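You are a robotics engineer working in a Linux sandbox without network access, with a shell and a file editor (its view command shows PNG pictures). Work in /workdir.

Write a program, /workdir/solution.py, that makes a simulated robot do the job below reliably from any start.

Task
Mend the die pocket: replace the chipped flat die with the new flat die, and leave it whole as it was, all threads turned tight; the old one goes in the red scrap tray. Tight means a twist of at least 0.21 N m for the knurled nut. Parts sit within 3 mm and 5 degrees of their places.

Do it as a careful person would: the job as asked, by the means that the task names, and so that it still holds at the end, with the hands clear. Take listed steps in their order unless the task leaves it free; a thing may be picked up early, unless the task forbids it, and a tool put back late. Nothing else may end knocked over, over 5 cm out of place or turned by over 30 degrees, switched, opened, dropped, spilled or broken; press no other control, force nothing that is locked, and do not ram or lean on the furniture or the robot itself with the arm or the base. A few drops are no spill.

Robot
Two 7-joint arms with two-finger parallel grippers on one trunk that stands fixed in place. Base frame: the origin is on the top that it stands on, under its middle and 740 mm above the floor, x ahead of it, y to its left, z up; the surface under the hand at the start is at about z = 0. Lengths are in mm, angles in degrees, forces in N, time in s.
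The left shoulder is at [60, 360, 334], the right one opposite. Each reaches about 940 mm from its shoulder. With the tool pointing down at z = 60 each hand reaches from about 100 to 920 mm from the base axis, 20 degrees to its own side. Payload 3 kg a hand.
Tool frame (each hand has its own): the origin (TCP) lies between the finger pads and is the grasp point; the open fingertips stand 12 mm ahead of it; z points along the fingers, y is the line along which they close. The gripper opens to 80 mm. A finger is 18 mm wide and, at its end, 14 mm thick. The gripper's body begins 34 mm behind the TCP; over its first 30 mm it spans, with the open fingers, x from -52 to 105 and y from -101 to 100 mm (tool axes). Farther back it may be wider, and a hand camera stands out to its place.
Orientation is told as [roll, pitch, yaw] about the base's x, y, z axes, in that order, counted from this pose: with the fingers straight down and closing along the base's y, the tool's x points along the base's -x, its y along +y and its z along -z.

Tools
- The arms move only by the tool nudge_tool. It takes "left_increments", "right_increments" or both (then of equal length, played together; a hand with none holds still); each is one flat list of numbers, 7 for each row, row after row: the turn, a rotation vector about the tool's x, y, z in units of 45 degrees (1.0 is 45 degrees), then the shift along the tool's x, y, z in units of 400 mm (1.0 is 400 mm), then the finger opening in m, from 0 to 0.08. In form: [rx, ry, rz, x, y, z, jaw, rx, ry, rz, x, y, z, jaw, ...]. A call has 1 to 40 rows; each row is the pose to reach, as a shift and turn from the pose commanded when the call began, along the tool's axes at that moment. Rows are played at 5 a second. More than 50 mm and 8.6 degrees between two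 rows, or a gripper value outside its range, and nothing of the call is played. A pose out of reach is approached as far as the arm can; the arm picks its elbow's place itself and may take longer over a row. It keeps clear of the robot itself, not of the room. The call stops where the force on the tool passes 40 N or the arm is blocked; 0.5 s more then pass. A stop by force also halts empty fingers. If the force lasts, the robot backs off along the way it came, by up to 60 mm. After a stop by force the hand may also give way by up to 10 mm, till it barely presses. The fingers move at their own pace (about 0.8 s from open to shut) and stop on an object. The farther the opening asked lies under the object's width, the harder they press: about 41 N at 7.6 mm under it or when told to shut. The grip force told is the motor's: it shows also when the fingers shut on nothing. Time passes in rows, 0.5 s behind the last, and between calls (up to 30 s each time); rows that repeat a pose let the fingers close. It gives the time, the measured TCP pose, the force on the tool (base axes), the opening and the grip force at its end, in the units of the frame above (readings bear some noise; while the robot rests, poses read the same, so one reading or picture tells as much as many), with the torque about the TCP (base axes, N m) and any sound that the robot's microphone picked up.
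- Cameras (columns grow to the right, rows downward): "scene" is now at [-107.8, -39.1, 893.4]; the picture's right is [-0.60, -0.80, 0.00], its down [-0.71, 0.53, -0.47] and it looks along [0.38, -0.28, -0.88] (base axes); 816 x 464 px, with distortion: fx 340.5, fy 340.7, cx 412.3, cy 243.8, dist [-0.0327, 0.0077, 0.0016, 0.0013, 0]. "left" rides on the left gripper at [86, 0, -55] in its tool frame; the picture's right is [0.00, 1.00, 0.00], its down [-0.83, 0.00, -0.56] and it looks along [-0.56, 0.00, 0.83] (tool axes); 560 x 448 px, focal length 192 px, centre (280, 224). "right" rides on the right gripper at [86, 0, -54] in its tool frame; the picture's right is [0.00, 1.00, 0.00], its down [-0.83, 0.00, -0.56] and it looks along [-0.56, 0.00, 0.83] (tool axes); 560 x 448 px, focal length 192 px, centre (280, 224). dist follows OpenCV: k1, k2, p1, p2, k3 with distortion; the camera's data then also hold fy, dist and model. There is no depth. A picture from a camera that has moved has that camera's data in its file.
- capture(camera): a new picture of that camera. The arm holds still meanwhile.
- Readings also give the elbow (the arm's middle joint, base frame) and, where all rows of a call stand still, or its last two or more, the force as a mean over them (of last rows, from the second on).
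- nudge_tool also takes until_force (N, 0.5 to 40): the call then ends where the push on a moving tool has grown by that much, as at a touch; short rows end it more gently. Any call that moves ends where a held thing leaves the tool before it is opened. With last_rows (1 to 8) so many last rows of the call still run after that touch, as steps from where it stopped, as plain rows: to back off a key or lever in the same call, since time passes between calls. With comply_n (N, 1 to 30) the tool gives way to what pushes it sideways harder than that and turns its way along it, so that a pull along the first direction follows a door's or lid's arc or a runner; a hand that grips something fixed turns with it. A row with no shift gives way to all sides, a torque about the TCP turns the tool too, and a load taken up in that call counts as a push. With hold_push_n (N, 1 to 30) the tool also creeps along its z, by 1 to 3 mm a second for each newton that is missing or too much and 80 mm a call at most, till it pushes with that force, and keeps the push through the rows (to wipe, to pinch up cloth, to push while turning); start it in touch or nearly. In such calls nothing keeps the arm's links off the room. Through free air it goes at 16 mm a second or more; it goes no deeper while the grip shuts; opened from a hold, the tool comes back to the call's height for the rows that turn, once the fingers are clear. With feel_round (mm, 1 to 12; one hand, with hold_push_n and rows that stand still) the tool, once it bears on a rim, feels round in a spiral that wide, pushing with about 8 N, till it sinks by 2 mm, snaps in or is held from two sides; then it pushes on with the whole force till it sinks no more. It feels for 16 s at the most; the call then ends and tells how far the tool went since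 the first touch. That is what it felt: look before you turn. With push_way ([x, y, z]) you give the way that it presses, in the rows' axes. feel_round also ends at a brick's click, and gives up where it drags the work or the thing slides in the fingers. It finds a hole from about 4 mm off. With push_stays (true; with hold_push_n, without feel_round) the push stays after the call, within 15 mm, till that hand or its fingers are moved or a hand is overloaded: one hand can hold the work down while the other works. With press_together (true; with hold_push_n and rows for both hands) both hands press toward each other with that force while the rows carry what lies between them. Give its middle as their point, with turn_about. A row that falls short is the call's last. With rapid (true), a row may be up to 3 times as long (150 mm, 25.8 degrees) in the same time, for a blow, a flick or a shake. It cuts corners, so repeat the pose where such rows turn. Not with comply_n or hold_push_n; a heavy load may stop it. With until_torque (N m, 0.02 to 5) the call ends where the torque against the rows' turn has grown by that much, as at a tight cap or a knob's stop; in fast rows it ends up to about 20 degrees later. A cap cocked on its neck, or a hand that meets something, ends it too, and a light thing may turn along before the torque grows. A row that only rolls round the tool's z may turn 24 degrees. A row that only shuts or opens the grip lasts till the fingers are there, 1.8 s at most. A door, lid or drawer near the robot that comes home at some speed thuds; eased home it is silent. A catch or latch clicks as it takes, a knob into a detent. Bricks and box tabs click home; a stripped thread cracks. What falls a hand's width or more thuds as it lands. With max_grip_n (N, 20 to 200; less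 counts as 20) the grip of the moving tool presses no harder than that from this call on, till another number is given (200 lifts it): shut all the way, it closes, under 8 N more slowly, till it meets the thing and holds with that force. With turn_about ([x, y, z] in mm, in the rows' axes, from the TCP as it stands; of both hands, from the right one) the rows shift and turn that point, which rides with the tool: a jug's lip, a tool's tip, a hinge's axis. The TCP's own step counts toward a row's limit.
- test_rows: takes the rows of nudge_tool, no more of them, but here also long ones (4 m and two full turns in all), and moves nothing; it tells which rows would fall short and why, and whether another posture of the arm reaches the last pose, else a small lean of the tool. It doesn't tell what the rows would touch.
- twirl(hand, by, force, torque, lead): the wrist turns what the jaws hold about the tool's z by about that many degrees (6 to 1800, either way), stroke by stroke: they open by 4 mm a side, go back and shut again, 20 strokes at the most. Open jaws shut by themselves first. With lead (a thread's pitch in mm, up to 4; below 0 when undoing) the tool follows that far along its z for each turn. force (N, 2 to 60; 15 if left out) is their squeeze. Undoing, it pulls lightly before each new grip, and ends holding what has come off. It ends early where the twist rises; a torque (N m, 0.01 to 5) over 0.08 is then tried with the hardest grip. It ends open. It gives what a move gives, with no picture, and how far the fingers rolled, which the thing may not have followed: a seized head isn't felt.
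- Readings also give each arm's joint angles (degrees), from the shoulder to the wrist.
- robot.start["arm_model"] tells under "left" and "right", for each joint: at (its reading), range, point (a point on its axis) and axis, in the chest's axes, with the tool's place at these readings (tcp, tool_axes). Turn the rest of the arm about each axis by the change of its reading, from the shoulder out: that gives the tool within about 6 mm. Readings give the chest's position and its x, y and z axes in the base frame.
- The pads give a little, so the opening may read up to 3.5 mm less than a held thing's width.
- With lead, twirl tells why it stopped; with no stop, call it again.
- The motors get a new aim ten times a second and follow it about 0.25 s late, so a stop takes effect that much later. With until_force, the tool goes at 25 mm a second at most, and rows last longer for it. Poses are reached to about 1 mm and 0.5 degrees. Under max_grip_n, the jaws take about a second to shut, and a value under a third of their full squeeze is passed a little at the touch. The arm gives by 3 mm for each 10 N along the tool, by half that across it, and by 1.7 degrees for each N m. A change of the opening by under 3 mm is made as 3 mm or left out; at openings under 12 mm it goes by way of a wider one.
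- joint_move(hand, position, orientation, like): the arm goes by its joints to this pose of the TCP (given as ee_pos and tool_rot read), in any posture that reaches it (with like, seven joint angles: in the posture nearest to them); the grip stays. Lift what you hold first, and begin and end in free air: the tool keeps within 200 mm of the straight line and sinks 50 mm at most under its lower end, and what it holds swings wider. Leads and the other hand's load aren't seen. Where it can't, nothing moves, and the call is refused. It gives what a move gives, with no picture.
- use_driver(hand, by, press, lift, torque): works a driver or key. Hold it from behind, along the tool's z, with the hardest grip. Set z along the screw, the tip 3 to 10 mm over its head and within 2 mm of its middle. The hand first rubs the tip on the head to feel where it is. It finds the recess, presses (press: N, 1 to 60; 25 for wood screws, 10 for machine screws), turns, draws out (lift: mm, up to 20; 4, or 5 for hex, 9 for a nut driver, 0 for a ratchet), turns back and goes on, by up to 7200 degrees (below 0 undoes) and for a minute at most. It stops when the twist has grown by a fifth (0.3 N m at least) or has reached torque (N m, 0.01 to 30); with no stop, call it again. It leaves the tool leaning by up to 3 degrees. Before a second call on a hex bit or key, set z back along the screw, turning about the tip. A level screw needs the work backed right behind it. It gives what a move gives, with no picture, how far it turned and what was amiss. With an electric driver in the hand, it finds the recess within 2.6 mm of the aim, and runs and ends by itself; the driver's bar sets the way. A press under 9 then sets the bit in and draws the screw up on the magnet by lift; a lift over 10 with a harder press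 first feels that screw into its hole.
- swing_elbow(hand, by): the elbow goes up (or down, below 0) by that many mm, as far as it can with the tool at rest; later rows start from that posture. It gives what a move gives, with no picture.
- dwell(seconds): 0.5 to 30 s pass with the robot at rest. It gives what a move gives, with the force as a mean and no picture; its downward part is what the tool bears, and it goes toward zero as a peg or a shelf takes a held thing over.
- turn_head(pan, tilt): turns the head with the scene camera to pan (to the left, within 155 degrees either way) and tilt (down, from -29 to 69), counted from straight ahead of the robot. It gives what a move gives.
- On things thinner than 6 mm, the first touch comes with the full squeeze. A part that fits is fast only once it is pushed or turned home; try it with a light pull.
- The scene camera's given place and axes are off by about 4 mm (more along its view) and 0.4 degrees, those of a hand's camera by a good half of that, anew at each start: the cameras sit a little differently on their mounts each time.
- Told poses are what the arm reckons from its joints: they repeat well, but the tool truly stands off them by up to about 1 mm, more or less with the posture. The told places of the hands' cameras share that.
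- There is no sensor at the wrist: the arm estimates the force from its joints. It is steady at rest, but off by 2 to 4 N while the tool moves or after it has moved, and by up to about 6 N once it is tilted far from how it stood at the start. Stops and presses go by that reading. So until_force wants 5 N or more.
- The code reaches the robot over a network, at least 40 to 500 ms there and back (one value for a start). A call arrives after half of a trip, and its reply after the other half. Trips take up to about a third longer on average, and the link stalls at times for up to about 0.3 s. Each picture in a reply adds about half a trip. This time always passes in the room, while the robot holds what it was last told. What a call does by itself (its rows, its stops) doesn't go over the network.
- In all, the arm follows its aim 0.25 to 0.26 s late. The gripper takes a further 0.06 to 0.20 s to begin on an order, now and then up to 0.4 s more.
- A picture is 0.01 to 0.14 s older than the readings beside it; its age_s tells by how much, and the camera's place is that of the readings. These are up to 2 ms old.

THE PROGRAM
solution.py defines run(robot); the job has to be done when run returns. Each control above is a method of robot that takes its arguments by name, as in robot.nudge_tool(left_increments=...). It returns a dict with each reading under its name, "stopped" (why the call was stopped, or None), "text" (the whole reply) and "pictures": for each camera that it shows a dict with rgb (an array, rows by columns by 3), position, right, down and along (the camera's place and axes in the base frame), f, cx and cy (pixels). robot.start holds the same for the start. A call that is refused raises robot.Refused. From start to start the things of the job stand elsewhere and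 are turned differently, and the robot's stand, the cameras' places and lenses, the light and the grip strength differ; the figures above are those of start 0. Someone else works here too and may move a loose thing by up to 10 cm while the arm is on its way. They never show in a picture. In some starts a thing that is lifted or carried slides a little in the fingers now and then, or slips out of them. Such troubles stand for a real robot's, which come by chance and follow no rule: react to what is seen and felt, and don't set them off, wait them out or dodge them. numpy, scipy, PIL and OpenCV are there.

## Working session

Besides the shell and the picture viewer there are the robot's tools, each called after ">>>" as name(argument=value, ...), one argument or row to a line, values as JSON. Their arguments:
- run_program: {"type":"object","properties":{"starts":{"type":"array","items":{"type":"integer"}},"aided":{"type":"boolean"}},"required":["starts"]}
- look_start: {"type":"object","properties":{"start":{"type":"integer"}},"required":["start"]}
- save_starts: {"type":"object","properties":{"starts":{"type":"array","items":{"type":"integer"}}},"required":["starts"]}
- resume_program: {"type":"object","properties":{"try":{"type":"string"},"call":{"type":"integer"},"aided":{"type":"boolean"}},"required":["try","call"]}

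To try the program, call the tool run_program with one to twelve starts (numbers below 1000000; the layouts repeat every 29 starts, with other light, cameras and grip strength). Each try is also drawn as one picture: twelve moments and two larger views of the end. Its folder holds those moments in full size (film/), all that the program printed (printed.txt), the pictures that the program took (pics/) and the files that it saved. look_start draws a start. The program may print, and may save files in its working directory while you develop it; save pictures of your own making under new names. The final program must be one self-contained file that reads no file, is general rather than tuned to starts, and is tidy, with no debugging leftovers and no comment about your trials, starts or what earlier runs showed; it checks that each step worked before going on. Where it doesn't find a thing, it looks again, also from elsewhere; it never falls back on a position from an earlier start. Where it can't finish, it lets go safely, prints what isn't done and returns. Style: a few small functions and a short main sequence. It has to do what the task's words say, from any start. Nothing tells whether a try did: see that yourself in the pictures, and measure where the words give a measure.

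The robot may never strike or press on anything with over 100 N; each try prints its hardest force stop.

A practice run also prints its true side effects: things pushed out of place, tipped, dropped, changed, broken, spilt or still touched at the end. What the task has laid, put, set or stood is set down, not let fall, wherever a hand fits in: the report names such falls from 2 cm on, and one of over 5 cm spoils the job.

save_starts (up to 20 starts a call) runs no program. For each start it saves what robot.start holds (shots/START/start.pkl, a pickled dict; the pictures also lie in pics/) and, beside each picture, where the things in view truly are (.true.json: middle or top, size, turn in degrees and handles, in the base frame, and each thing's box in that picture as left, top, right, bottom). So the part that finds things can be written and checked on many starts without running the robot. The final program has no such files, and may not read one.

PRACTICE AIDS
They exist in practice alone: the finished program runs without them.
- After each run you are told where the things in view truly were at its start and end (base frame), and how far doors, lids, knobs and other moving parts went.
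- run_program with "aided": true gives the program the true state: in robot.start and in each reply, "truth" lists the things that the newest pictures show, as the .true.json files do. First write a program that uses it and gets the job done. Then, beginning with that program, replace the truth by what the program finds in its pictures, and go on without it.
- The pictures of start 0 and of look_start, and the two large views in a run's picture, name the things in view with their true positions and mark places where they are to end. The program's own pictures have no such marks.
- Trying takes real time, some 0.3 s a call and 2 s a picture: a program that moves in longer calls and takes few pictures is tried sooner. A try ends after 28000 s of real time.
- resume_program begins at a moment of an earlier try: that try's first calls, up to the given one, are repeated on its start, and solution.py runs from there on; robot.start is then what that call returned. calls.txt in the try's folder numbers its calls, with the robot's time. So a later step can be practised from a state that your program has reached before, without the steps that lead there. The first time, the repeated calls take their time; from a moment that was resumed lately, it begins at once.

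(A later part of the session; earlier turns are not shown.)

```bash
cd /workdir && cat src/3_bench.py src/4_arm.py
```

```text
class Bench:
    """The table and what is known of the things on it."""

    def __init__(self):
        self.pocket = Thing('die pocket', POCKET, loose=False)
        self.tray = Thing('scrap tray', TRAY, FLIPS[:2], loose=False, walls=TRAY_WALLS)
        self.old_die, self.new_die = Thing('chipped die', OLD_DIE, FLIPS), Thing('new die', NEW_DIE)
        self.clamps = [Thing('clamp', CLAMP, FLIPS[::2], mark=clamp_mark()) for _ in CLAMP_SEATS]
        self.nuts = [Thing('nut', NUT, SPINS) for _ in NUT_SEATS]
        riders = [self.old_die, *self.clamps, *self.nuts]
        for rider, seat in zip(riders, [DIE_SEAT, *CLAMP_SEATS, *NUT_SEATS]):
            rider.host, rider.offset, rider.seat = self.pocket, seat, seat
        self.new_die.seat = DIE_SEAT
        self.things = [self.pocket, self.tray, self.new_die, *riders]
        self.stand = boxes(frame(), STAND)
        self.fixtures = [Box(frame(z=-50), np.array((2000, 2000, 50)))] + [     # higher up, the arms keep clear unaided
            Box(frame(*centre[:2]), np.array((size[0] / 2, size[1] / 2, min(size[2], 25)))) for centre, size, *_ in STAND]
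        self.lanes, self.ends = np.arange(-450, 451, 30), np.full(31, 700)
        self.spots = np.zeros((0, 3))

    def measure(self, view):
        """Take from an overview where the bare table ends, and where there is room to set things down."""
        wood = np.uint8(view.colours == WOOD)
        points = grid(np.arange(400, 711, 10), self.lanes, [0])
        bare = read(cv2.erode(wood, np.ones((9, 9))), view.project(points))
        self.ends = grey_closing((bare * points[:, 0]).reshape(-1, len(self.lanes)).max(0, initial=400), 7) + 10
        self.fixtures += [Box(frame(end, lane, 0, pitch=26) @ frame(100, 0, 150), np.array((100, 25, 150)))
                          for end, lane in zip(self.ends, self.lanes)]      # the leaflet leans back from there
        points = grid(np.arange(130, 560, 30), np.arange(-480, 481, 30), [0])
        self.spots = points[read(cv2.blur(np.float32(wood), (33, 33)), view.project(points)) > .97]

    def on_table(self, points):
        x, y = points[:, 0], points[:, 1]
        return (x > -80) & (abs(y) < 650) & (x < np.interp(y, self.lanes, self.ends))

    def around(self, *left_out):
        """The boxes of all things whose place is known, but for these."""
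        return [box for thing in self.things if thing not in left_out and thing.pose is not None
                for box in boxes(thing.pose, thing.walls)]

    def obstacles(self, *left_out):
        return self.fixtures + self.around(*left_out)

    def guesses(self, thing, views, lying):
        riders = [rider for rider in self.things if rider.host is thing]
        return search(thing, views, self.around(thing, *riders), self.on_table, lying)

    def fit(self, thing, views, guesses, give, favour=0, **freedom):
        """The best fit from these guesses, with some favour for the first; the thing's mark tells its ends apart."""
        host, offset, fits = thing.host, thing.offset, []
        for guess in guesses:
            thing.place(guess)
            fits.append(refine(thing, views, self.stand + self.around(thing), guess, give, **freedom))
        thing.host, thing.offset = host, offset
        return max(fits, key=lambda fit: fit.quality + .15 * shows_mark(thing, views, fit.pose) + favour * (fit is fits[0]))

    def host_at(self, pose):
        """The pocket or the tray, if the pose lies over it."""
        return next((host for host in (self.pocket, self.tray)
                     if (abs(relative(host.pose, pose)[:2, 3]) < host.half[:2]).all()), None)

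    def settle(self, thing, pose):
        """Note a thing's pose. What has nothing to lean on is levelled; what rests on another thing moves with it."""
        host = self.host_at(pose) if thing.loose else None
        alone = clearance(pose, boxes(frame(), thing.solids[:1]), self.obstacles(thing)[1:]) > 3
        flat = thing.tip(pose) < (32 if alone else 5) and pose[2, 3] - thing.depth(pose) < (8 if alone else 2.5)
        thing.place(thing.rested(pose) if flat and not host else pose, host)

# ---------------------------------------------------------------- moving

TOOL = np.array((-1, 1, -1))        # turns a vector of a hand's frame into its tool frame
HUB = np.array((290, 0))            # open air that both hands reach at any turn of the wrist
CAMERA = frame(-85.7, 0, 54.8, 90, 0, 145.8)    # on the hand, give or take its mount
HOVER = 42                          # height from which a part is approached


class Arm:
    """One arm with its gripper and its camera."""

    def __init__(self, robot, side, bench):
        self.robot, self.side, self.bench, self.sign = robot, side, bench, 1 if side == 'left' else -1
        self.base = np.array(robot.start['arm_model'][side]['point'][0][:2])
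        self.camera, self.mount_give = CAMERA, (2, 2, 4, .3, .3, .3)
        self.load, self.load_gap = None, 0
        self.due = None             # where the load is first looked for if it slips out
        self.balked = False         # whether the load would not go into its place as it is held
        self.snags = []             # poses at which the hand was held up
        self.note(robot.start)
        self.jaw = min(self.gap, 80)

    def note(self, reply):
        self.pose = frame(*reply[self.side + '_ee_pos'], *reply[self.side + '_tool_rot'][::-1])
        self.gap = reply[self.side + '_finger_gap']

    def look(self):
        picture = self.robot.capture(camera=self.side)['pictures'][self.side]
        return View(picture, self.pose @ self.camera, self.pose, self.gap)

    def polar(self, poses):
        """Reach and bearing from the arm's base, height, the wrist's turn from mid-range, pitch and roll."""
        x, y = (poses[..., :2, 3] - self.base).T
        bearing, yaw, pitch, roll = np.degrees([
            np.arctan2(y, x), np.arctan2(poses[..., 1, 0], poses[..., 0, 0]),
            -np.arcsin(poses[..., 2, 0].clip(-1, 1)), np.arctan2(poses[..., 2, 1], poses[..., 2, 2])])
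        return np.array([np.hypot(x, y), bearing, poses[..., 2, 3], wrap(yaw - bearing + 45 * self.sign), pitch, roll]).T

    def pose_at(self, reach, bearing, z, wrist, pitch=0, roll=0):
        place = self.base + reach * np.array([np.cos(np.radians(bearing)), np.sin(np.radians(bearing))])
        return frame(*place, z, wrist + bearing - 45 * self.sign, pitch, roll)

    def upright(self, place, z, wrist):
        return self.pose_at(*self.polar(frame(*place, z))[:3], wrist)

    def between(self, start, end, shift=40, turn=7):
        """Steps from one pose to another that swing about the base and never wind the wrist past its stop."""
        start, end = self.polar(start), self.polar(end)
        change = end - start
        length = np.linalg.norm([change[0], np.radians(change[1]) * max(start[0], end[0]), change[2]])
        angle = abs(change[1] + change[3]) + np.hypot(*change[4:])
        count = int(max(length / shift, angle / turn)) + 1
        return [self.pose_at(*(start + change * (k + 1) / count)) for k in range(count)]

    def along(self, route, shift, turn):
        return [pose for start, end in zip(route, route[1:]) for pose in self.between(start, end, shift, turn)]

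    def lifted(self, pose, level, share=0):
        """The pose at this level at least, and that share of the way to the hub."""
        place, hub = self.polar(pose), self.polar(frame(*HUB))
        return self.pose_at(*(place + share * (hub - place))[:2], max(level, place[2] - 1), *place[3:])

    def pole_gap(self, poses, place):
        """How far the gripper's body, a bar crossed by the camera's bracket, is from an upright pole."""
        pole = np.c_[np.tile(place, (len(poses), 1)), poses[:, 2, 3] + 60]
        x, y, _ = placed(np.linalg.inv(poses), pole[:, None])[:, 0].T
        return np.min([np.hypot((abs(x - middle) - a).clip(0), (abs(y) - b).clip(0))
                       for middle, a, b in ((0, 28, 100), (-26, 78, 28))], axis=0)

    def strain(self, poses):
        """How awkward each pose is: far, near, twisted, behind the mast or close to the robot. 100 is hopeless."""
        poses = np.reshape(poses, (-1, 4, 4))
        reach, bearing, _, wrist, _, _ = self.polar(poses @ frame(z=170)).T
        far = np.maximum(reach, self.polar(poses)[:, 0] - 50)
        room = np.minimum(self.pole_gap(poses, self.base * (1, -1)) - 93, self.pole_gap(poses, (0, 0)) - 30)
        excess = np.array([(340 - reach) / 75, (far - 700) / 100, (abs(wrist) - 110) / 52,
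                           (-self.sign * bearing - 82) / 13, (60 - room) / 65])
        snags = sum(np.abs(relative(snag, poses) - np.eye(4))[:, :3].dot((60, 60, 60, 1)).max(1) < 40 for snag in self.snags)
        return 100 * (excess.clip(0) ** 2).max(0) + 35 * snags

    def room(self, poses, jaw, *left_out):
        """For each pose, how far the hand stays from the table and the things on it."""
        return clearance(poses, hand_boxes(jaw), self.bench.obstacles(self.load, *left_out))

    def rows(self, poses):
        steps = relative(self.pose, np.array(poses))
        turns = Rotation.from_matrix(steps[:, :3, :3]).as_rotvec(degrees=True)
        for before, turn in zip(turns, turns[1:]):      # keep counting past half a turn
            axis = turn / (np.linalg.norm(turn) + 1e-9)
            turn += 360 * axis * np.round((before - turn) @ axis / 360)
        rows = np.c_[turns * TOOL / 45, steps[:, :3, 3] * TOOL / 400, np.full(len(poses), self.jaw / 1000)]
        return {self.side + '_increments': rows.ravel().tolist()}

    def is_clear(self, *route):
        carried = hand_boxes(self.jaw) + (boxes(self.load.offset, self.load.solids[:1]) if self.load else [])
        return clearance(self.along(route, 20, 15), carried, self.bench.obstacles(self.load)).min() > 8

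    def gate(self, pose, level):
        """Where the way from a pose reaches the level: straight above it, or slanting away if the robot is close."""
        straight, slanted = self.lifted(pose, level), self.lifted(pose, level, .2)
        return slanted if self.strain(straight) > 50 and self.is_clear(pose, slanted) else straight

    def route(self, goal, *further):
        """Poses that lead up, over everything and down to the goal, or None if the arm cannot follow them."""
        for level, via_hub in product((125, 180, 240), (False, True)):
            level = level if via_hub else max(level, goal[2, 3], self.pose[2, 3] - 1)
            route = [self.gate(pose, level) for pose in (self.pose, goal)]
            route[1:1] = [self.lifted(pose, level, 1) for pose in (self.pose, goal) if via_hub]
            if self.is_clear(*route):
                if self.follows(self.along([self.pose, *route, goal, *further], 250, 60)):
                    return [*route, goal]
                if via_hub:
                    break
        return None

    def follows(self, poses):
        try:
            return 'every row is in reach' in self.robot.test_rows(**self.rows(poses))['text']
        except self.robot.Refused:
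            return False

    def play(self, poses, **options):
        """Run through the poses. Tells whether a touch that the options ask for ended the run."""
        try:
            reply = self.robot.nudge_tool(**self.rows(poses), **options)
        except self.robot.Refused as refusal:
            raise Mishap(refusal) from refusal
        self.note(reply)
        stop = reply['stopped'] or ''
        if self.load and (self.gap < self.load_gap - 5 or 'left the tool' in stop):
            part, self.load = self.load, None
            part.place(self.due)
            part.fell = True
            raise Mishap(f'the {part.name} slipped out of the fingers')
        if 'asked' in stop or 'feel_round' in options:
            return True
        if stop or self.miss(poses[-1]) > 7:
            if "robot's body" in reply['text']:     # give the forearm more room round the mast
                self.note(self.robot.swing_elbow(hand=self.side, by=-50))
            raise self.snag(stop or 'the hand does not get there')
        return False

    def miss(self, pose):
        """How far the hand is from the pose, in mm or half degrees."""
        miss = relative(pose, self.pose)
        return max(*abs(miss[:3, 3]), 2 * np.degrees(Rotation.from_matrix(miss[:3, :3]).magnitude()))

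    def snag(self, reason):
        self.snags.append(self.pose)
        return Mishap(reason)

    def move(self, goal, slack=0, **options):
        if self.miss(goal) < slack:
            return False
        while len(poses := self.between(self.pose, goal)) > 30:
            self.play(poses[:25])
        return self.play(poses, **options)

    def descend(self, goal):
        if self.move(goal, 2, until_force=10):
            raise self.snag('the hand met something on its way down')

    def lower(self, goal):
        """Go down a little past the goal, slowly at the end, or until the load bears. The fingers keep off the table."""
        past = np.clip(clearance(goal, hand_boxes(self.gap), self.bench.fixtures[:1])[0] - 1, 0, 3)
        self.play(self.between(self.pose, raised(goal, 4)) + [raised(goal, z) for z in np.linspace(3, -past, 7)], until_force=6)

    def roll(self, jaw, angle):
        """Set the jaws, then turn the hand anticlockwise about its own axis."""
        self.jaw, turns = jaw, np.linspace(0, angle, int(abs(angle) / 23) + 2)
        self.play([self.pose @ frame(yaw=turn) for turn in turns])

    def twist(self, angle, torque):
        """Turn what is between the jaws clockwise by the angle at most. Tells whether the twist rose to the torque."""
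        reply = self.robot.twirl(hand=self.side, by=angle, force=40, torque=torque, lead=PITCH)
        self.note(reply)
        return 'rose to the torque' in (reply['stopped'] or '')

    def press(self, poses, force, **options):
        """Run through the poses while pressing straight down."""
        self.play(poses, hold_push_n=force, push_way=(-self.pose[2, :3] * TOOL).tolist(), **options)

    def travel(self, goal):
        route = self.route(goal)
        if route is None:
            raise Mishap('the hand finds no way there')
        for pose in route[:-1]:
            self.move(pose, 3)
        self.descend(goal)

    def set_jaw(self, jaw):
        self.jaw = min(jaw, 80)
        self.play([self.pose] * 2)

    def park(self):
        """Swing out to the side, clear of the table and of the other arm."""
        self.travel(self.pose_at(480, 90 * self.sign, 400, 45 * self.sign))
```

```bash
cd /workdir && sed -n 1,330p src/5_job.py
```

```text
# ---------------------------------------------------------------- the job

SURE, GOOD, FAIR = .68, .55, .42                        # qualities of a fit; a fair one does for what was expected
FLAT, FREE = (4, 4, 0, 0, 0, 4), (4, 4, 4, 5, 5, 5)     # how a thing may differ from a guess
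HELD = (1.5, .3, 2, .3, 3, .3)                          # and how it may shift between the fingers
LOOKOUTS = [(330, -300), (120, -200), (330, 0), (330, 300), (420, -480), (120, 200)]
PITCHES = (0, 10, -10, 20, -20, 35, -35, 45, -45, 55)

Grip = namedtuple('Grip', 'cost awkward arm pose width opening')
Stage = namedtuple('Stage', 'poses strain')             # what gives its hand poses, and how awkward they may be
Goal = namedtuple('Goal', 'host seats')                 # poses on a thing, any of which will do
TABLE = Goal(None, [])


class Job:
    def __init__(self, robot):
        self.robot, self.bench, self.random = robot, Bench(), np.random.default_rng(0)
        self.arms = [Arm(robot, side, self.bench) for side in ('left', 'right')]

    # ------------------------------------------------------------ looking

    def survey(self):
        """Find the things from above, choose the arm for the pocket, and take a close look with its camera."""
        bench = self.bench
        for arm in self.arms:
            arm.park()
        self.robot.turn_head(pan=0, tilt=66)
        picture = self.robot.capture(camera='scene')['pictures']['scene']
        overview = View(picture, told_pose(picture))
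        bench.measure(overview)
        for thing in (bench.pocket, bench.tray, bench.new_die):
            thing.place(next(bench.guesses(thing, [overview], True)))
        work = [bench.pocket.pose @ frame(x, 0, 60, yaw) for x in (-35, 35) for yaw in range(0, 360, 20)]
        self.arms.sort(key=lambda arm: arm.strain(work).clip(0, 100).sum())
        self.calibrate(self.find(bench.pocket, bench.pocket.pose[:2, 3]))
        for thing in (bench.new_die, bench.tray):
            self.find(thing, thing.pose[:2, 3])
        return True

    def calibrate(self, views):
        """Work out from pictures of the whole pocket how the camera sits on the hand."""
        arm, pocket = self.arm, self.bench.pocket
        fit = refine(Thing('', WHOLE), views, [], pocket.pose, FLAT, mount_give=arm.mount_give)
        pocket.place(fit.pose)
        arm.camera, arm.mount_give = arm.camera @ fit.mount, (0,) * 6

    def look_round(self, place):
        """Pictures of a place from four sides, or from as near to it as the hand gets."""
        arm, views = self.arm, []
        inward = (HUB - place) / max(np.linalg.norm(HUB - place), 1)
        for wrist in np.array((-135, -45, 45, 135)) * (1 if arm.polar(arm.pose)[3] < 0 else -1):
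            for shift, z in product((0, 40, 80, 130, 200), (125, 180)):
                pose = arm.upright(place + shift * inward, z, wrist)
                if arm.strain(pose) < 70 and arm.room(pose, arm.jaw) > 10 and arm.route(pose):
                    arm.travel(pose)
                    views.append(arm.look())
                    break
        return views

    def spot(self, thing, views, place):
        """The best fit of a thing that may be anywhere in these pictures, but is likeliest to lie near a place."""
        best = Fit(0, np.eye(4), np.eye(4))
        for lying in (True, False)[:1 + thing.loose] if views else ():
            for guess in chain([thing.pose], self.bench.guesses(thing, views, lying)):
                flips = [thing.rested(pose) if lying else pose for pose in guess @ FLIPS[:4 if thing.loose else 2]]
                for give in np.outer((1, 2), FLAT if lying else FREE):
                    fit = self.bench.fit(thing, views, flips, give, mount_give=self.arm.mount_give)
                    doubt = .08 * (not lying) + np.clip(np.linalg.norm(fit.pose[:2, 3] - place) - 100, 0, 300) / 1200
                    if fit.quality - doubt > best.quality:
                        best = fit._replace(quality=fit.quality - doubt)
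                    if best.quality > SURE:
                        return best
        return best

    def find(self, thing, place):
        """Look for a thing at a place, then wherever it seems to be, then all over the table."""
        places, seen = [place, *LOOKOUTS], []
        while places:
            seen.append(np.array(places.pop(0)))
            views = self.look_round(seen[-1])
            fit = self.spot(thing, views, seen[-1])
            distances = np.linalg.norm(seen - fit.pose[:2, 3], axis=1)
            if fit.quality > (GOOD if distances[-1] < 60 else SURE) and distances[-1] < 120:
                self.bench.settle(thing, fit.pose)
                return views
            if fit.quality > .3 and distances.min() >= 60:
                places.insert(0, fit.pose[:2, 3])
        raise GiveUp(f'the {thing.name} is nowhere to be seen')

    def confirm(self, thing, views):
        """Whether the pictures show the thing about where it is thought to be. If so, its pose is put right."""
        before = thing.pose
        fit = self.bench.fit(thing, views, before @ FLIPS[:1 if thing.mark is None else 4],
                             FLAT if thing.tip(before) < 2 else FREE, .1, mount_give=self.arm.mount_give)
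        if fit.quality < FAIR or np.linalg.norm(fit.pose[:3, 3] - before[:3, 3]) > 6:
            return False
        self.bench.settle(thing, fit.pose)
        return True

    def track(self, thing, view=None):
        """Make sure of a thing and of what it rests on. False if the hand had to go and look for one of them."""
        view = view or self.arm.look()
        for each in filter(None, (thing.host, thing)):
            if not self.confirm(each, [view]):
                self.find(each, self.arm.pose[:2, 3])
                return False
        return True

    def check_hold(self, view):
        """See how the part sits in the fingers; it may have slid down."""
        arm, part = self.arm, self.arm.load
        guesses = [raised(part.pose, -slide) for slide in (0, 3, 6)]
        fit = self.bench.fit(part, [view], guesses, HELD, axes=arm.pose[:3, :3])
        if fit.quality > FAIR:
            part.place(fit.pose, arm)

    # ------------------------------------------------------------ planning

    def grips(self, arm, part):
        """The ways to take the part that touch nothing else."""
        up, options = part.pose[2, :3], []
        spins = np.degrees(np.arctan2(up[1], up[0])) + np.arange(0, 90, 15) if part.round else [0]
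        for spin, quarter in product(spins, QUARTERS):
            upright = part.pose @ frame(yaw=spin) @ quarter
            length, width, height = part.half @ abs(quarter[:3, :3])
            if upright[2, 2] > .7 and abs(upright[2, 1]) < .5 and 10 * part.round < width < 30:
                for along, pitch in product((0, 4, -4, 8, -8, 15, -15, 25, -25, 36, -36), PITCHES):
                    lift = max(np.clip(height - 4, 4, 21) if not part.round else 4,
                               13.7 + abs(pitch) / 13 - part.depth(part.pose))
                    if abs(along) <= max(length - 7, 4):
                        options.append((upright @ frame(along, 0, lift, pitch=pitch), 2 * width, abs(along) + 2 * width))
        poses, widths, costs = map(np.array, zip(*options))
        strains, helper = arm.strain(poses), arm is not self.arms[0]
        costs += strains / 2 + 1.5 * tilt(poses) + 1000 * helper
        costs += self.random.uniform(0, 40 * max(len(part.trail) - 2, 0), len(costs))      # to get out of a rut
        awkward = (strains > 75) | (helper and part.host is self.bench.pocket)
        for k in np.flatnonzero((strains < 100) & (tilt(poses) < 58)):
            for opening in widths[k] + (16, 7):
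                if arm.room(poses[k], opening, part if part.round else None) > .6:
                    yield Grip(costs[k], awkward[k], arm, poses[k], widths[k], opening)
                    break

    def onto_seats(self, goal, arm, part, hold):
        """Hand poses, with their costs, that bring the part, held like this, to the goal."""
        if arm.load and arm.balked or goal.host is self.bench.pocket and arm is not self.arms[0]:
            return [], []
        poses = (goal.host.pose @ np.array(goal.seats)[:, None] @ part.twins).reshape(-1, 4, 4) @ np.linalg.inv(hold)
        return poses, np.repeat(np.arange(len(goal.seats)), len(part.twins))

    def onto_table(self, spots, turns, tip, arm, part, hold):
        """The same for the table, with at most so many turns left and so far to tip."""
        poses, costs = [], []
        for pitch in PITCHES:
            lying = frame(pitch=pitch) @ hold
            if part.turns_left(lying) <= turns and part.tip(lying) < tip:
                poses += list(spots[arm][0] @ frame(*((0, 0, part.depth(lying)) - lying[:3, 3]), pitch=pitch))
                costs += list(spots[arm][1] + abs(pitch) + 3 * part.tip(lying))
        return np.array(poses), np.array(costs)

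    def spots(self, arm, part, goal):
        """Free places on the table, each at all turns, with costs. They suit this arm and the one that goes on."""
        bench, taker = self.bench, self.arms[0]
        if goal.host is bench.tray:
            taker = min(self.arms, key=lambda arm: max(arm.strain(bench.tray.pose @ FLIPS[:2]).min(), 60))
        poses = np.array([frame(*spot) for spot in bench.spots])[:, None] @ SPINS[::2]
        own, later = (each.strain(poses).clip(0, 200).reshape(-1, 4, 3) for each in (arm, taker))
        room = clearance(poses[:, 0], [Box(frame(), np.zeros(3))], bench.obstacles(part)[1:]) - part.half[0]
        distance = np.linalg.norm(bench.spots - bench.pocket.pose[:3, 3], axis=1)
        costs = 2 * (60 - room).clip(0) + (200 - distance).clip(0) + distance / 10 + 1000 * (room < 30)
        costs += 2 * later.mean((1, 2)) + own.min((1, 2)) + (180 - room).clip(0) * (part.turns_left(part.pose) > 0)
        costs += sum(40 * (np.linalg.norm(bench.spots - used, axis=1) < 70) for used in part.trail)
        best = np.argsort(costs)[:8]
        return poses[best].reshape(-1, 4, 4), (costs[best, None] + np.tile(later[best].max(1), 4) / 2).ravel()

    def stages(self, part, goal):
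        """Where to take a part, by preference: to the goal, or to the table, as near the right way up as can be."""
        spots = {arm: self.spots(arm, part, goal) for arm in self.arms}
        return ([Stage(partial(self.onto_seats, goal), strain) for strain in (50, 88) if goal.host] +
                [Stage(partial(self.onto_table, spots, *limits), 70) for limits in ((0, 8), (0, 28), (1, 8), (2, 8))])

    def releases(self, stage, arm, part, grip, leeway=0):
        """The best hand poses at which the part, taken with the hand at grip, can be let go at this stage."""
        hold = relative(grip, part.pose)
        poses, costs = stage.poses(arm, part, hold)
        if not len(poses):
            return []
        strains, width = arm.strain(poses), 2 * (part.half[0] if part.round else part.half @ abs(hold[1, :3]))
        costs = costs + strains + abs(arm.polar(poses)[:, 3] - arm.polar(grip)[3]) / 20
        fine = (strains < stage.strain + leeway) & (tilt(poses) < 58 + leeway / 4)
        for obstacles in (self.bench.fixtures[:1], self.bench.obstacles(part)):     # the table alone is quick to test
            if fine.any():
                fine[fine] = clearance(poses[fine], hand_boxes(width + 8), obstacles) > .5 - leeway / 30
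        return list(poses[fine][costs[fine].argsort()[:5]])

    def can_reach(self, pose):
        return self.arm.route(raised(pose, HOVER), pose) is not None

    def choose_grip(self, part, goal):
        """A grip from which the part can be taken on, if there is one. The other arm helps if need be."""
        grips = sorted((grip for arm in self.arms for grip in self.grips(arm, part)), key=lambda grip: grip.cost)
        refused = set()
        for awkward, stage, (k, grip) in product((False, True), self.stages(part, goal), enumerate(grips)):
            if grip.awkward == awkward and k not in refused and (releases := self.releases(stage, grip.arm, part, grip.pose)):
                self.use(grip.arm)
                if not self.can_reach(grip.pose):
                    refused.add(k)
                elif any(map(self.can_reach, releases)):
                    return grip
        return None

    def slides(self, arm, part):
        """Shifts, the best first, by which the part can slide to where it is easier to take; lengthwise is safest."""
        start, obstacles, options = part.pose, self.bench.obstacles(part)[1:], []
        for way, length in product(range(0, 360, 15), (60, 100, 150)):
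            path = np.array([frame(*step * frame(yaw=way)[:3, 0]) for step in range(0, length + 1, 10)]) @ start
            room = clearance(path, boxes(frame(), part.solids[:1]), obstacles)
            strain = min(arm.strain(path[-1] @ frame(along * part.half[0]) @ FLIPS[:2]).min() for along in (-.75, .75))
            if room.min() > min(room[0] - 1, 5) and strain < 90:
                sideways = abs(np.sin(np.radians(way - yaw_of(start))))
                options.append((strain - min(room[-1], 40) + 100 * sideways + length / 5, (path[-1] - start)[:3, 3]))
        return [shift for _, shift in sorted(options, key=lambda option: option[0])]

    def choose_drag(self, arm, part):
        """A path on which the shut fingers, pressing on the part's top and righting themselves, can slide it."""
        top, slides = part.pose[2, 3] + part.depth(part.pose) + 12, self.slides(arm, part)
        touches = np.array([frame(*(part.pose @ frame(along * part.half[0]))[:2, 3], top, *angles) for along, *angles
                            in product((0, .75, -.75), range(0, 360, 15), (0, 30, -15, -30), (0, 20, -20))])
        costs = arm.strain(touches) + tilt(touches)
        for touch in touches[np.argsort(costs)[:min(np.sum(costs < 160), 150)]]:
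            if arm.room(touch, 0, part) > 2 and self.can_reach(touch):
                for shift in slides:
                    drag = [touch, *arm.between(touch, frame(*touch[:3, 3] + shift, yaw_of(touch)), 5, 4)]
                    if arm.room(drag, 0, part).min() > 2 and arm.route(raised(touch, HOVER), *drag[::4], drag[-1]):
                        return drag
        return None

    def choose_release(self, part, goal):
        for stage in self.stages(part, goal):
            for release in self.releases(stage, self.arm, part, self.arm.pose, leeway=20):
                if self.can_reach(release):
                    return release
        raise GiveUp(f'there is no place to put the {part.name}')

    # ------------------------------------------------------------ handling

    def use(self, arm):
        if arm is not self.arm:
            self.arm.park()
            self.arm = arm

    def drag(self, part):
        """Slide a part that no hand can take out of its corner."""
        for arm in self.arms:
            self.use(arm)
            if drag := self.choose_drag(arm, part):
                break
        else:
            raise GiveUp(f'the {part.name} lies where no hand can take it')
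        arm.jaw = 0
        arm.travel(raised(drag[0], HOVER))
        arm.lower(drag[0])
        arm.press(drag[:1] * 4 + drag, 10)
        part.place(frame(*(drag[-1] - drag[0])[:3, 3]) @ part.pose)
        self.back_off(part)

    def approach(self, part, pose, opening):
        """Bring the open fingers round the part, following it if it is a little off. False if it has been moved."""
        arm, before = self.arm, part.pose
        arm.jaw = opening
        arm.travel(raised(pose, HOVER))
        if not self.track(part) or not part.is_at(before, 6, 6):
            return False
        hold = relative(pose, before)
        if part.round:
            pose = frame(*(part.pose - before)[:3, 3]) @ pose
        else:
            pose = min(part.pose @ part.twins @ np.linalg.inv(hold), key=arm.miss)
        arm.move(raised(pose, HOVER))
        arm.descend(pose)
        if not self.confirm(part, [arm.look()]) or np.linalg.norm((relative(arm.pose, part.pose) - hold)[:3, 3]) > 4:
            raise arm.snag(f'the {part.name} is not between the fingers')
        return True

    def lift(self, part, width):
        """Shut the fingers on the part and raise it. False if it is fast."""
        arm, start, hold = self.arm, self.arm.pose, relative(self.arm.pose, part.pose)
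        arm.set_jaw(0)
        if not width - 4.5 < arm.gap < width + 2:
            raise arm.snag(f'the fingers did not close on the {part.name}')
        hold[1, 3] = 0
        arm.load, arm.load_gap, arm.due, arm.balked = part, arm.gap, part.pose, False
        part.place(arm.pose @ hold, arm)
        if arm.move(raised(arm.pose, HOVER), until_force=13 if part.round else 22):
            arm.move(start, 3)
            self.let_go(arm.due)
            return False
        self.check_hold(arm.look())
        return True

    def let_go(self, pose):
        part, self.arm.load = self.arm.load, None
        self.bench.settle(part, pose)
        part.fell = False
        self.arm.set_jaw(self.arm.gap + 10)

    def put(self, part, goal):
        """Set the part down at the goal, or on the table if it has to be taken anew, and see where it rests."""
        arm = self.arm
        release = self.choose_release(part, goal)
        target = release @ part.offset
        host = self.bench.host_at(target)
        seat = relative(host.pose, target) if host else None
        arm.travel(raised(release, HOVER))
        view = arm.look()
        self.check_hold(view)
        if host and not self.track(host, view):
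            return
        arm.due = target = host.pose @ seat if host else target
        release = target @ np.linalg.inv(part.offset)
        arm.move(raised(release, HOVER))
        arm.lower(release)
        self.press_home(part, target)
        self.let_go(target)
        part.trail.append(target[:3, 3])
        arm.move(raised(arm.pose, HOVER))
        self.track(part)
```

```bash
cd /workdir && sed -n 331,700p src/5_job.py
```

```text
    def press_home(self, part, target):
        """If the part bears too high up, it has slid in the fingers or it rests on a rim and has to be felt in."""
        for attempt in range(3):
            if part.pose[2, 3] > target[2, 3] + 1.5:
                self.check_hold(self.arm.look())
            if part.pose[2, 3] < target[2, 3] + 3.5:
                return
            if attempt < 2:
                self.arm.press([self.arm.pose] * 3, 8, feel_round=3)
        self.arm.balked = True
        raise Mishap(f'the {part.name} does not go down into its place')

    def has_arrived(self, part, goal):
        if part.host is not goal.host or goal.host and part.fell:
            return False
        if goal.host is self.bench.pocket:
            return part.is_at(goal.host.pose @ goal.seats[0], 2.5, 4.5)
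        return part.pose[2, 3] - part.depth(part.pose) < 7

    def carry(self, part, goal):
        """Take the part one stage nearer to the goal. True once it is there."""
        if not self.arm.load:
            if self.has_arrived(part, goal):
                part.trail.clear()
                return True
            grip = self.choose_grip(part, goal)
            if grip is None:
                self.drag(part)
            if grip is None or not self.approach(part, grip.pose, grip.opening):
                return False
            self.read_label(part)
            if not self.lift(part, grip.width):
                raise Mishap(f'the {part.name} does not come free')
        self.put(part, goal)
        return False

    def read_label(self, part):
        """The new die goes in the way round that the old one's label shows."""
        if part is self.bench.old_die and self.bench.new_die.mark is None:
            self.bench.new_die.mark = Mark(self.arm.look().face(part.pose, part, (26, 44)), 3)

    def persist(self, step, *arguments):
        """Repeat a step until it has worked; after a mishap, back off and look for the step's part again first."""
        shaken = False
        for _ in range(30):
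            try:
                if shaken:
                    self.back_off(*arguments[:1])
                shaken = False
                if step(*arguments):
                    for arm in self.arms:
                        arm.snags.clear()
                    return
            except Mishap as mishap:
                print(f'Trying again: {mishap}.')
                shaken = True
        raise GiveUp('it failed again and again')

    def back_off(self, part=None):
        arm = self.arm
        if not arm.load:
            arm.set_jaw(max(arm.jaw, arm.gap + 8, 28))
        with suppress(Mishap):
            arm.move(raised(arm.pose, np.clip(125 - arm.pose[2, 3], 0, HOVER)), 2)
        if part and not arm.load:
            self.track(part)

    # ------------------------------------------------------------ threads

    def around(self, nut, yaw):
        return frame(*nut.pose[:2, 3], nut.pose[2, 3] + 4, yaw)

    def choose_stroke(self, nut):
        """The hand's yaw round the nut and the widest anticlockwise swing that it can make from there."""
        arm = self.arm
        for span in (160, 115, 69, 46):
            swings = [[self.around(nut, start + turn) for turn in np.linspace(0, span, 8)] for start in range(0, 360, 12)]
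            swings = [swing for swing in swings if arm.strain(swing).max() < 100 and arm.room(swing, 40, nut).min() > .6
                      and arm.polar(swing[0])[3] < arm.polar(swing[-1])[3]]
            for swing in sorted(swings, key=lambda swing: arm.strain(swing).max())[:3]:
                if arm.route(raised(swing[0], HOVER), swing[0], swing[-1]):
                    return yaw_of(swing[0]), span
        raise GiveUp('there is no room to turn the nut')

    def turn(self, nut, yaw, span, total):
        """Turn the nut anticlockwise by the total angle, in strokes from this yaw that are no wider than the span."""
        arm, count = self.arm, int(np.ceil(abs(total) / span))
        for _ in range(count):
            arm.move(self.around(nut, yaw), 1.8)
            arm.roll(0, total / count)
            if not 24 < arm.gap < 30:
                raise Mishap('the fingers did not close on the nut')
            nut.offset = raised(nut.seat, np.clip(self.height(nut) + total / count / 360 * PITCH, 0, THREAD))
            arm.roll(40, -total / count)

    def height(self, nut):
        return nut.offset[2, 3] - nut.seat[2, 3]

    def on_stud(self, nut):
        return nut.host is self.bench.pocket and nut.is_at(nut.host.pose @ raised(nut.seat, THREAD / 2), THREAD, 8)

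    def unscrew(self, nut):
        """Undo the nut until it lifts off its stud."""
        if self.arm.load or not self.on_stud(nut):
            return True
        yaw, span = self.choose_stroke(nut)
        if not self.approach(nut, self.around(nut, yaw), 44):
            return False
        self.turn(nut, yaw, span, 360 * (THREAD - self.height(nut)) / PITCH + 230)
        return self.lift(nut, 28)

    def screw_on(self, nut):
        """Set the nut on its stud, run it down, and tighten it until the wrist has twice felt more than enough twist."""
        arm, pocket = self.arms[0], self.bench.pocket
        if self.arm.load or nut.fell or not self.on_stud(nut):
            self.persist(self.carry, nut, Goal(pocket, [raised(nut.seat, THREAD)]))
        yaw, span = self.choose_stroke(nut)
        if not self.approach(nut, self.around(nut, yaw + span), 44):
            return False
        self.turn(nut, yaw + span, span, -360 * self.height(nut) / PITCH)
        checks = []
        while checks[-2:] != [True, True]:
            if len(checks) > 15:
                raise Mishap('the nut does not get tight')
            arm.move(self.around(nut, yaw + span), 1.8)
            checks.append(arm.twist(min(span, 120), 1.4 * TIGHT))
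            arm.move(self.around(nut, yaw + span), 1.8)
            self.turn(nut, yaw + span, span, -45)       # on to where the fingers slide on the knurl
        arm.move(raised(arm.pose, HOVER))
        self.track(nut)
        return nut.is_at(pocket.pose @ nut.seat, 2, 4)

    # ------------------------------------------------------------ finishing

    def inspect(self):
        bench = self.bench
        views = self.find(bench.pocket, bench.pocket.pose[:2, 3])
        for part in (bench.new_die, *bench.clamps, *bench.nuts):
            if not (self.confirm(part, views) and part.is_at(bench.pocket.pose @ part.seat, 3, 5)):
                raise GiveUp(f'the {part.name} does not seem to sit in its place')
        return True

    def withdraw(self):
        """Set down what is still in the hand, and take the hand away."""
        arm = self.arm
        if arm.load:
            arm.move(raised(arm.pose, -arm.pose[2, 3]), until_force=6)
            self.let_go(arm.load.pose)
        self.back_off()
        arm.park()
        return True


def run(robot):
    job = Job(robot)
    bench = job.bench
    in_tray = Goal(bench.tray, [frame(x, 0, z, yaw, roll=roll) for (z, roll), yaw, x
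                                in product(((8, 0), (1, 90)), (0, 25, -25), (0, 18, -18))])
    steps = [('find the pocket, the tray and the new die', job.survey)]
    for nut in bench.nuts:
        steps += [('undo a nut', job.unscrew, nut), ('lay a nut aside', job.carry, nut, TABLE)]
    steps += [('lay a clamp aside', job.carry, clamp, TABLE) for clamp in bench.clamps]
    steps += [('put the chipped die in the scrap tray', job.carry, bench.old_die, in_tray)]
    steps += [(f'put the {part.name} in its place', job.carry, part, Goal(bench.pocket, [part.seat]))
              for part in (bench.new_die, *bench.clamps)]
    steps += [('screw a nut on tight', job.screw_on, nut) for nut in bench.nuts]
    steps += [('check the whole pocket', job.inspect)]
    try:
        while steps:
            job.persist(*steps[0][1:])
            steps.pop(0)
        print('The die pocket is mended.')
    except GiveUp as reason:
        print(f'Stopped: {reason}. Not done: {"; ".join(step[0] for step in steps)}.')
    with suppress(GiveUp):
        job.persist(job.withdraw)
```

```bash
cd /workdir && cat dev/sim.py; echo ------; cat dev/sim2.py; echo ------; cat dev/tv.py; echo -----; cat dev/p_drops.py; echo ----; cat dev/build.sh; cat dev/ev.sh; cat dev/lg.sh; ls dev
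```

```text
import sys; sys.path.insert(0,'/workdir/dev')
from tv import *
import re, collections, warnings
def overviews():
    d={}
    for f in sorted(glob.glob('/workdir/runs/*/pics/*_scene.png')):
        m=re.search(r'runs/(\d+)_start(\d+)/pics/(\d+)_',f)
        if m and int(m.group(3))>0 and int(m.group(1))>=19: d[int(m.group(2))%29]=f
    return d
def oview(f):
    p=json.load(open(f[:-3]+'json')); p['rgb']=cv2.imread(f)[...,::-1].copy(); v=View(p,told_pose(p))
    lens=np.array([[v.focal,0,v.centre[0]],[0,v.focal,v.centre[1]],[0,0,1]]); v.rgb=cv2.undistort(p['rgb'],lens,np.array(p['dist'],float)); return v
def truth(n):
    out={}
    for x in glob.glob(f'/workdir/shots/{n}/pics/*.true.json'):
        d=json.load(open(x))
        for t in (d if isinstance(d,list) else d['things']):
            if 'centre' in t: out[t['name']]=t
    return out
def setup(n,f):
    J=Job(FakeRobot()); B=J.bench; B.measure(oview(f)); T=truth(n)
    for th,name,z in ((B.pocket,'die pocket',8),(B.tray,'scrap tray',13),(B.new_die,'flat die',17)):
        if name not in T: return None
        th.place(frame(*T[name]['centre'][:2],z,T[name]['yaw']))
    work=[B.pocket.pose@frame(x,0,60,yaw) for x in (-35,35) for yaw in range(0,360,20)]
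    J.arms.sort(key=lambda a:a.strain(work).clip(0,100).sum()); J.arm=J.arms[0]
    J.use=lambda arm:setattr(J,'arm',arm); J.can_reach=lambda pose:True
    return J
def carry(J,part,goal,log,limit=8):
    for k in range(limit):
        if J.has_arrived(part,goal): part.trail.clear(); return k
        t=time.time(); g=J.choose_grip(part,goal)
        if g is None: log.append(f'   {part.name} NO GRIP at {fmt(part.pose)}'); return 99
        a=J.arm; a.pose=g.pose; a.load=part; part.place(part.pose,a)
        r=J.choose_release(part,goal); a.pose=r; pose=part.pose; a.load=None; J.bench.settle(part,pose); part.fell=False; part.trail.append(pose[:3,3])
        log.append(f'   {part.name:11s} {a.side[0]} grip {fmt(g.pose)} s{a.strain(g.pose)[0]:.0f} -> {fmt(r)} s{a.strain(r)[0]:.0f} {part.host.name if part.host else ""} {time.time()-t:.1f}s')
    return 98
def steps(J):
    B=J.bench
    tray=Goal(B.tray,[frame(x,0,z,yaw,roll=roll) for (z,roll),yaw,x in product(((8,0),(1,90)),(0,25,-25),(0,18,-18))])
    return [(p,TABLE) for p in B.nuts+B.clamps]+[(B.old_die,tray)]+[(p,Goal(B.pocket,[p.seat])) for p in (B.new_die,*B.clamps)]+[(p,Goal(B.pocket,[raised(p.seat,THREAD)])) for p in B.nuts]
if __name__=='__main__':
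    O=overviews()
    for n in map(int,sys.argv[1:]):
        if n not in O: continue
        J=setup(n,O[n])
        if J is None: print(n,'no truth'); continue
        log=[]; t=time.time(); c=[carry(J,p,g,log) for p,g in steps(J)]
        print(n,J.arms[0].side,c,'%.0fs'%(time.time()-t),'max strain',max([int(x) for l in log for x in re.findall(r' s(\d+)',l)]))
        for l in log:
            if os.environ.get('V') or max(c)>1 and ('die' in l[:16] or 'NO' in l): print(l)
------
import sys; sys.path.insert(0,'/workdir/dev')
from sim import *
O=overviews(); rng=np.random.default_rng(int(sys.argv[1]))
ATT={'new die':[('side',frame(roll=90)),('side',frame(roll=-90)),('upside',frame(roll=180)),('end',frame(pitch=90))],
     'clamp':[('edge',frame(roll=90)),('end',frame(pitch=90))],'nut':[('upside',frame(roll=180)),('edge',frame(roll=90)),('lean',frame(roll=43))]}
for n in map(int,sys.argv[2:]):
    if n not in O: continue
    J=setup(n,O[n])
    if J is None: continue
    B=J.bench; out=[]
    for p,g in steps(J):
        log=[]; name='-'
        if g.host is B.pocket:
            name,A=ATT[p.name][rng.integers(len(ATT[p.name]))]
            for _ in range(1000):
                xy=p.pose[:2,3]+rng.uniform()*(B.pocket.pose[:2,3]-p.pose[:2,3])+rng.normal(size=2)*30
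                T=frame(*xy,0,rng.uniform(0,360))@A; T=raised(T,p.depth(T))
                if clearance(T,boxes(frame(),p.solids[:1]),B.obstacles(p)[1:])>2: break
            p.place(T); p.fell=True
        t=time.time(); c=carry(J,p,g,log)
        if g.host is B.pocket:
            out.append(f'{p.name} {name} {c} ({time.time()-t:.0f}s)')
            want={'side':3,'upside':3,'end':2,'edge':2,'lean':2}[name]
            if c>want or os.environ.get('V'): print(n,out[-1],fmt(T)); print('\n'.join(log))
        if c>90:
            p.place(B.pocket.pose@p.seat,B.pocket)
    print(n,'; '.join(out),flush=True)
------
import sys,glob,pickle,json,time,os
sys.path.insert(0,'/workdir/dev')
from sheet import sheet
exec(''.join(open(f).read() for f in sorted(glob.glob('/workdir/src/*.py'))))
np.set_printoptions(suppress=True,precision=2,linewidth=200)
def true_pose(t):
    n=t['name']; c=list(t['centre'])
    if n=='die pocket': c[2]=8
    if n=='knurled nut': c[2]+=3*np.cos(np.radians(t['tilt']))
    return frame(*c,yaw=t['yaw']+(90 if n=='die clamp' else 0),roll=t['tilt'])
KIND={'die pocket':POCKET,'flat die':NEW_DIE,'chipped flat die':OLD_DIE,'die clamp':CLAMP,'knurled nut':NUT,'scrap tray':TRAY}
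TH={k:Thing(k,v) for k,v in KIND.items()}
def yaw_of(T): return np.degrees(np.arctan2(T[1,0],T[0,0]))
def hview(s,mount=np.eye(4)):
    H=frame(*s['p']); H[:3,:3]=s['R']@np.diag([-1.,1,-1])
    v=View(s['pic'],H@CAMERA@mount,H,s.get('gap',80)); v.hand=H; v.rgb=s['pic']['rgb']; return v
def overlay(v,items,others=[],box=(0,0,560,448),z=1.5,text=''):
    x0,y0,x1,y1=box; rgb=v.rgb.copy()
    rgb[cv2.morphologyEx(v.open,cv2.MORPH_GRADIENT,np.ones((2,2),np.uint8))>0]=(0,255,255)
    im=cv2.resize(rgb[y0:y1,x0:x1],None,fx=z,fy=z,interpolation=cv2.INTER_CUBIC)
    for th,T in items:
        P,n,f,w=match_edges(v,th,T,others,np.eye(4),1.5)
        for u,g in zip(v.project(placed(T,P)),w):
            cv2.circle(im,tuple(np.int32(((u+.5-[x0,y0])*z-.5)*16)),16,(0,255,0) if g else (255,0,255),-1,cv2.LINE_AA,4)
    cv2.putText(im,text,(5,18),0,.55,(255,255,0),2)
    return im
def load_views(run):
    out={}
    with open(f'{run}/views.pkl','rb') as f:
        while True:
            try: d=pickle.load(f)
            except EOFError: break
            d['run']=run; out[d['n']]=d
    return out
def rview(d,mount=None):
    pic=dict(d['pic']); fs=sorted(glob.glob(f"{d['run']}/pics/*_left.png")+glob.glob(f"{d['run']}/pics/*_right.png"))
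    fs=sorted([f for f in fs if not os.path.basename(f).startswith('000')],key=lambda f:int(os.path.basename(f).split('_')[0]))
    pic['rgb']=cv2.imread(fs[d['n']-1])[...,::-1].copy()
    v=View(pic,d['hand']@(d['camera'] if mount is None else CAMERA@mount),d['hand'],d['gap']); v.hand=d['hand']; v.rgb=pic['rgb']; return v
def rbench(d):
    B=Bench()
    for th,T in zip(B.things,d['things']): th.host=None; th.offset=T
    B.new_die.mark=d['mark'] and Mark(*d['mark']); B.ends=d['ends']; B.spots=d.get('spots')
    B.fixtures+=[Box(frame(end,lane,0,pitch=26)@frame(100,0,150),np.array((100,25,150))) for end,lane in zip(B.ends,B.lanes)]
    return B
class FakeRobot:
    Refused=ValueError
    def __init__(s):
        s.start=pickle.load(open('/workdir/shots/0/start.pkl','rb'))
    def test_rows(s,**k): return {'text':'every row is in reach'}
def rjob(d,main=None):
    J=Job(FakeRobot()); B=rbench(d); J.bench=B
    for a in J.arms: a.bench=B
    J.arms.sort(key=lambda a:a.side!=(main or d['side'])); J.arm=J.arms[0]; J.arm.pose=d['hand']; J.arm.jaw=d['gap']
    return J
def fmt(T):
    e = Rotation.from_matrix(T[:3, :3] @ frame(pitch=1e-3)[:3, :3]).as_euler('ZYX', degrees=True)
    return '(%.1f %.1f %.1f | %.1f %.1f %.1f)' % (*T[:3, 3], *e)
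-----

# dev only: let go of carried parts now and then, to practise the recovery
_move = Arm.move
_rng = None
class _D: n = 0; last = None
def move(self, goal, slack=0, **options):
    global _rng
    if _rng is None: _rng = np.random.default_rng(int(abs(self.robot.start['pictures']['scene']['rgb'].astype(int).sum())) % 100000)
    far = np.linalg.norm((goal - self.pose)[:2, 3]) > 100 and self.pose[2, 3] > 115
    if self.load and far and _D.n < DROPS and self.load is not _D.last and _rng.uniform() < CHANCE.get(self.load.name, .3):
        _D.n += 1; _D.last = self.load
        poses = self.between(self.pose, goal)[:28]; k = _rng.integers(1, len(poses) + 1)
        lean = np.r_[0, 0, 0, _rng.normal(size=2).clip(-1.5, 1.5) * 20 * (_rng.uniform() < .7), 0]
        end = nudged(raised(poses[k - 1], 10), lean)
        if self.strain(end) > 60 or self.room(end, 40) < 15: end = poses[k - 1]
        path = self.between(self.pose, end, 40, 6)
        if len(path) < 36 and self.follows(path):
            rows = self.rows(path + [end] * 4); r = np.reshape(rows[self.side + '_increments'], (-1, 7))
            r[max(len(path) - 1, 0):-2, 6] = (self.gap + 14) / 1000
            print('DROP', self.load.name, _fmt(end))
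            self.note(self.robot.nudge_tool(**{self.side + '_increments': r.ravel().tolist()}))
            self.play([self.pose] * 3)
    return _move(self, goal, slack, **options)
Arm.move = move
DROPS, CHANCE = 3, {'nut': .3, 'clamp': .25, 'new die': .6, 'chipped die': .3}
----
#!/bin/bash
cd /workdir
if [ "$1" = clean ]; then cat src/*.py > solution.py; else cat src/*.py dev/harness.py $1 > solution.py; fi
python -c "import ast;ast.parse(open('/workdir/solution.py').read())" && wc -l solution.py
#!/bin/bash
# ev.sh run from to : log without tests, level travel and all but the best of each batch of fits
W=${W:-215} /workdir/dev/lg.sh $1 $2 $3 | grep -v 'test:' | python3 -c "
import sys,re
best=None
def flush():
    global best
    if best: print(best[1],end='')
    best=None
for l in sys.stdin:
    m=re.match(r'\s*(\d+) \d+ fit (.*?) views (\[.*?\]) q ([\d.]+)',l)
    if m:
        key=m.group(2)+m.group(3); q=float(m.group(4))
        if best and best[2]!=key: flush()
        if not best or q>best[0]: best=(q,l,key)
        continue
    flush()
    if re.search(r'move . \d+ (\{.until_force.: 10\} )?\[[-\d.]+, [-\d.]+, (1[278]\d|2[34]\d|39\d|40\d)\.',l) and 'stopped' not in l and 'reach' not in l: continue
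    print(re.sub(r'\{.until_force.: (\d+)\}',r'uf\1',l).replace('; the commanded pose','|'),end='')
flush()"
#!/bin/bash
# lg.sh run from to : compact log
awk -v a=${2:-0} -v b=${3:-99999} '$1>=a && $1<=b' runs/$1/log.txt | sed -e 's/the force on the tool changed by as much as was asked/TOUCH/; s/\(\.[0-9]\)[0-9]*/\1/3g; s/  */ /g' | cut -c1-${W:-175}
__pycache__
a.py
b.py
build.sh
cls.py
ed.py
ev.sh
fitgeo.py
fitgeo2.py
harness.py
lg.sh
lib.py
m0.png
m1.png
mount2.npy
o1.txt
ortho.py
p_cal.py
p_data.py
p_drag.py
p_drops.py
p_hand.py
p_off.py
p_pitch.py
p_self.py
p_touch.py
p_tq.py
q.py
sheet.py
short.sh
show.py
sim.py
sim2.py
stats.py
t_basin.py
t_cal.py
t_die.py
t_dim.py
t_end.py
t_find.py
t_mark.py
t_mark2.py
t_scene.py
tv.py
vis0.py
```

```bash
cd /workdir && dev/ev.sh 035_start42 520 600 | cut -c1-260 | tail -70
```

```text
 520 747 move l 1 [343.5, -91.7, 108.3] [0.0, 1.4, -144.2] F [-0.5, -0.3, -1.5] Mz -0.0 gap 25.5 48.0 
 521 749 move l 8 uf6 [343.9, -90.8, 87.8] [0.0, 1.5, -143.8] F [-0.7, 0.5, 1.3] Mz 0.0 gap 25.5 48.2 stopped in row 1 (left hand): TOUCH| now lies on the row's line, as far along a
 522 749 fit clamp views [92] q 0.85 (343.0 -91.3 78.6 | 36.2 0.3 -0.0) moved [-0. -0. 0.1] ERR [-1. -0.3 -1.4] yaw 0.2 tilt 1 hold (1.2 -0.1 -9.1 | 180.0 1.8 -0.0)
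 523 754 move l 3 {'hold_push_n': 8, 'push_way': [-0.026176948307873153, -0.0, 0.9], 'feel_round': 3} [342.0, -91.7, 63.7] [0.2, 1.1, -143.9] F [-2.4, -0.6, 0.6] Mz -0.1 gap 25.5 48.5 stopped in row 3 (left hand): i
 524 755 move l 2 [342.0, -91.7, 63.6] [0.1, 1.1, -143.9] F [-2.4, -0.1, 0.5] Mz -0.0 gap 35.7 0.0 
 525 756 move l 2 [342.4, -92.0, 105.7] [0.1, 1.1, -143.9] F [-1.3, -0.1, -0.2] Mz 0.0 gap 35.7 0.1 
 526 756 fit die pocket views [93] q 0.86 (309.0 -75.1 8.0 | -54.0 0.0 0.0) moved [-0. -0.5 0. ] ERR [ 0. 0.9 -0. ] yaw 0.0 tilt 0 
 526 756 fit clamp views [93] q 0.98 (342.3 -91.5 56.0 | 36.2 0.0 0.0) moved [0. 0.3 0. ] ERR [ 0.3 0.5 -0. ] yaw 0.2 tilt 0 
 526 756 SCREW_ON nut
 526 756 CHOOSE_GRIP nut die pocket
 528 756 APPROACH nut (369.9 -269.3 15.0 | -158.3 0.0 0.0) 43.8
 532 767 move l 2 uf10 [370.0, -269.8, 57.0] [0.2, -0.2, -158.1] F [-0.3, 0.6, 0.8] Mz 0.0 gap 43.7 0.1 
 533 767 fit nut views [94] q 1.00 (370.8 -268.7 11.0 | 0.0 0.0 0.0) moved [0.9 0.6 0. ] ERR [0.8 0.3 0. ] yaw - tilt 0 
 534 768 move l 1 [371.0, -268.9, 57.1] [0.2, -0.1, -158.1] F [-0.8, 0.2, 0.4] Mz -0.1 gap 43.7 0.1 
 535 771 move l 2 uf10 [370.5, -268.1, 14.4] [0.3, 0.3, -158.6] F [-0.6, -0.3, 0.7] Mz -0.0 gap 43.7 0.0 
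 536 771 fit nut views [95] q 0.98 (370.8 -268.8 11.0 | 0.0 0.0 -0.0) moved [-0. -0.1 0. ] ERR [0.8 0.2 0. ] yaw - tilt 0 
 536 771 LIFT nut 27.800000000000004
 537 772 move l 2 [370.3, -268.0, 14.7] [0.3, 0.3, -158.6] F [-0.2, -0.1, 0.8] Mz 0.1 gap 27.4 48.0 
 538 775 move l 2 uf13 [370.2, -268.3, 56.3] [0.3, 0.3, -158.6] F [-0.6, 0.1, -2.5] Mz -0.0 gap 27.4 48.0 
 539 775 fit nut views [96] q 1.00 (370.2 -268.3 52.4 | 0.0 0.4 -0.1) moved [-0. 0. -0.5] ERR [ 0.2 0.7 -0.6] yaw - tilt 0 hold (0.1 -0.0 -3.9 | 158.6 0.7 0.0)
 539 775 PUT nut die pocket
 543 777 PRINT DROP nut (302.6 -38.8 136.4 | -152.6 0.7 0.3)
 544 780 move l 11 [302.2, -38.8, 135.2] [0.6, 0.7, -152.5] F [-0.9, -1.0, -0.4] Mz -0.0 gap 0.0 26.3 
 545 782 move l 3 [302.2, -38.8, 135.2] [0.6, 0.7, -152.5] F [-1.1, -0.8, -0.4] Mz -0.0 gap 0.0 26.4 
 545 782 PRINT Trying again: the nut slipped out of the fingers.
 545 782 BACK_OFF nut
 546 783 move l 2 [302.2, -38.8, 135.2] [0.5, 0.8, -152.5] F [-1.1, -1.1, -0.3] Mz -0.0 gap 28.1 0.0 
 547 783 fit nut views [97] q 0.00 (370.8 -268.8 11.0 | 0.0 0.0 0.0) moved [0. 0. 0.] ERR [ 9.8 -254.8 0. ] yaw - tilt 180 
 547 783 FIND nut [302.2 -38.8]
 550 787 move l 13 [302.1, -38.9, 134.7] [-0.1, 0.3, 121.2] F [-1.1, 0.1, -0.3] Mz 0.0 gap 28.1 0.0 
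 564 799 fit nut views [98, 99, 100, 101] q 0.95 (361.6 -13.1 5.0 | -43.4 -0.0 -180.0) moved [ 1.3 0.5 -6. ] ERR [0.6 0.9 0. ] yaw - tilt 180 
 564 799 CHOOSE_GRIP nut die pocket
 564 799 DRAG nut
 573 819 PRINT Stopped: the nut lies where no hand can take it. Not done: screw a nut on tight; screw a nut on tight; check the whole pocket.
 573 819 WITHDRAW
 573 819 BACK_OFF
```

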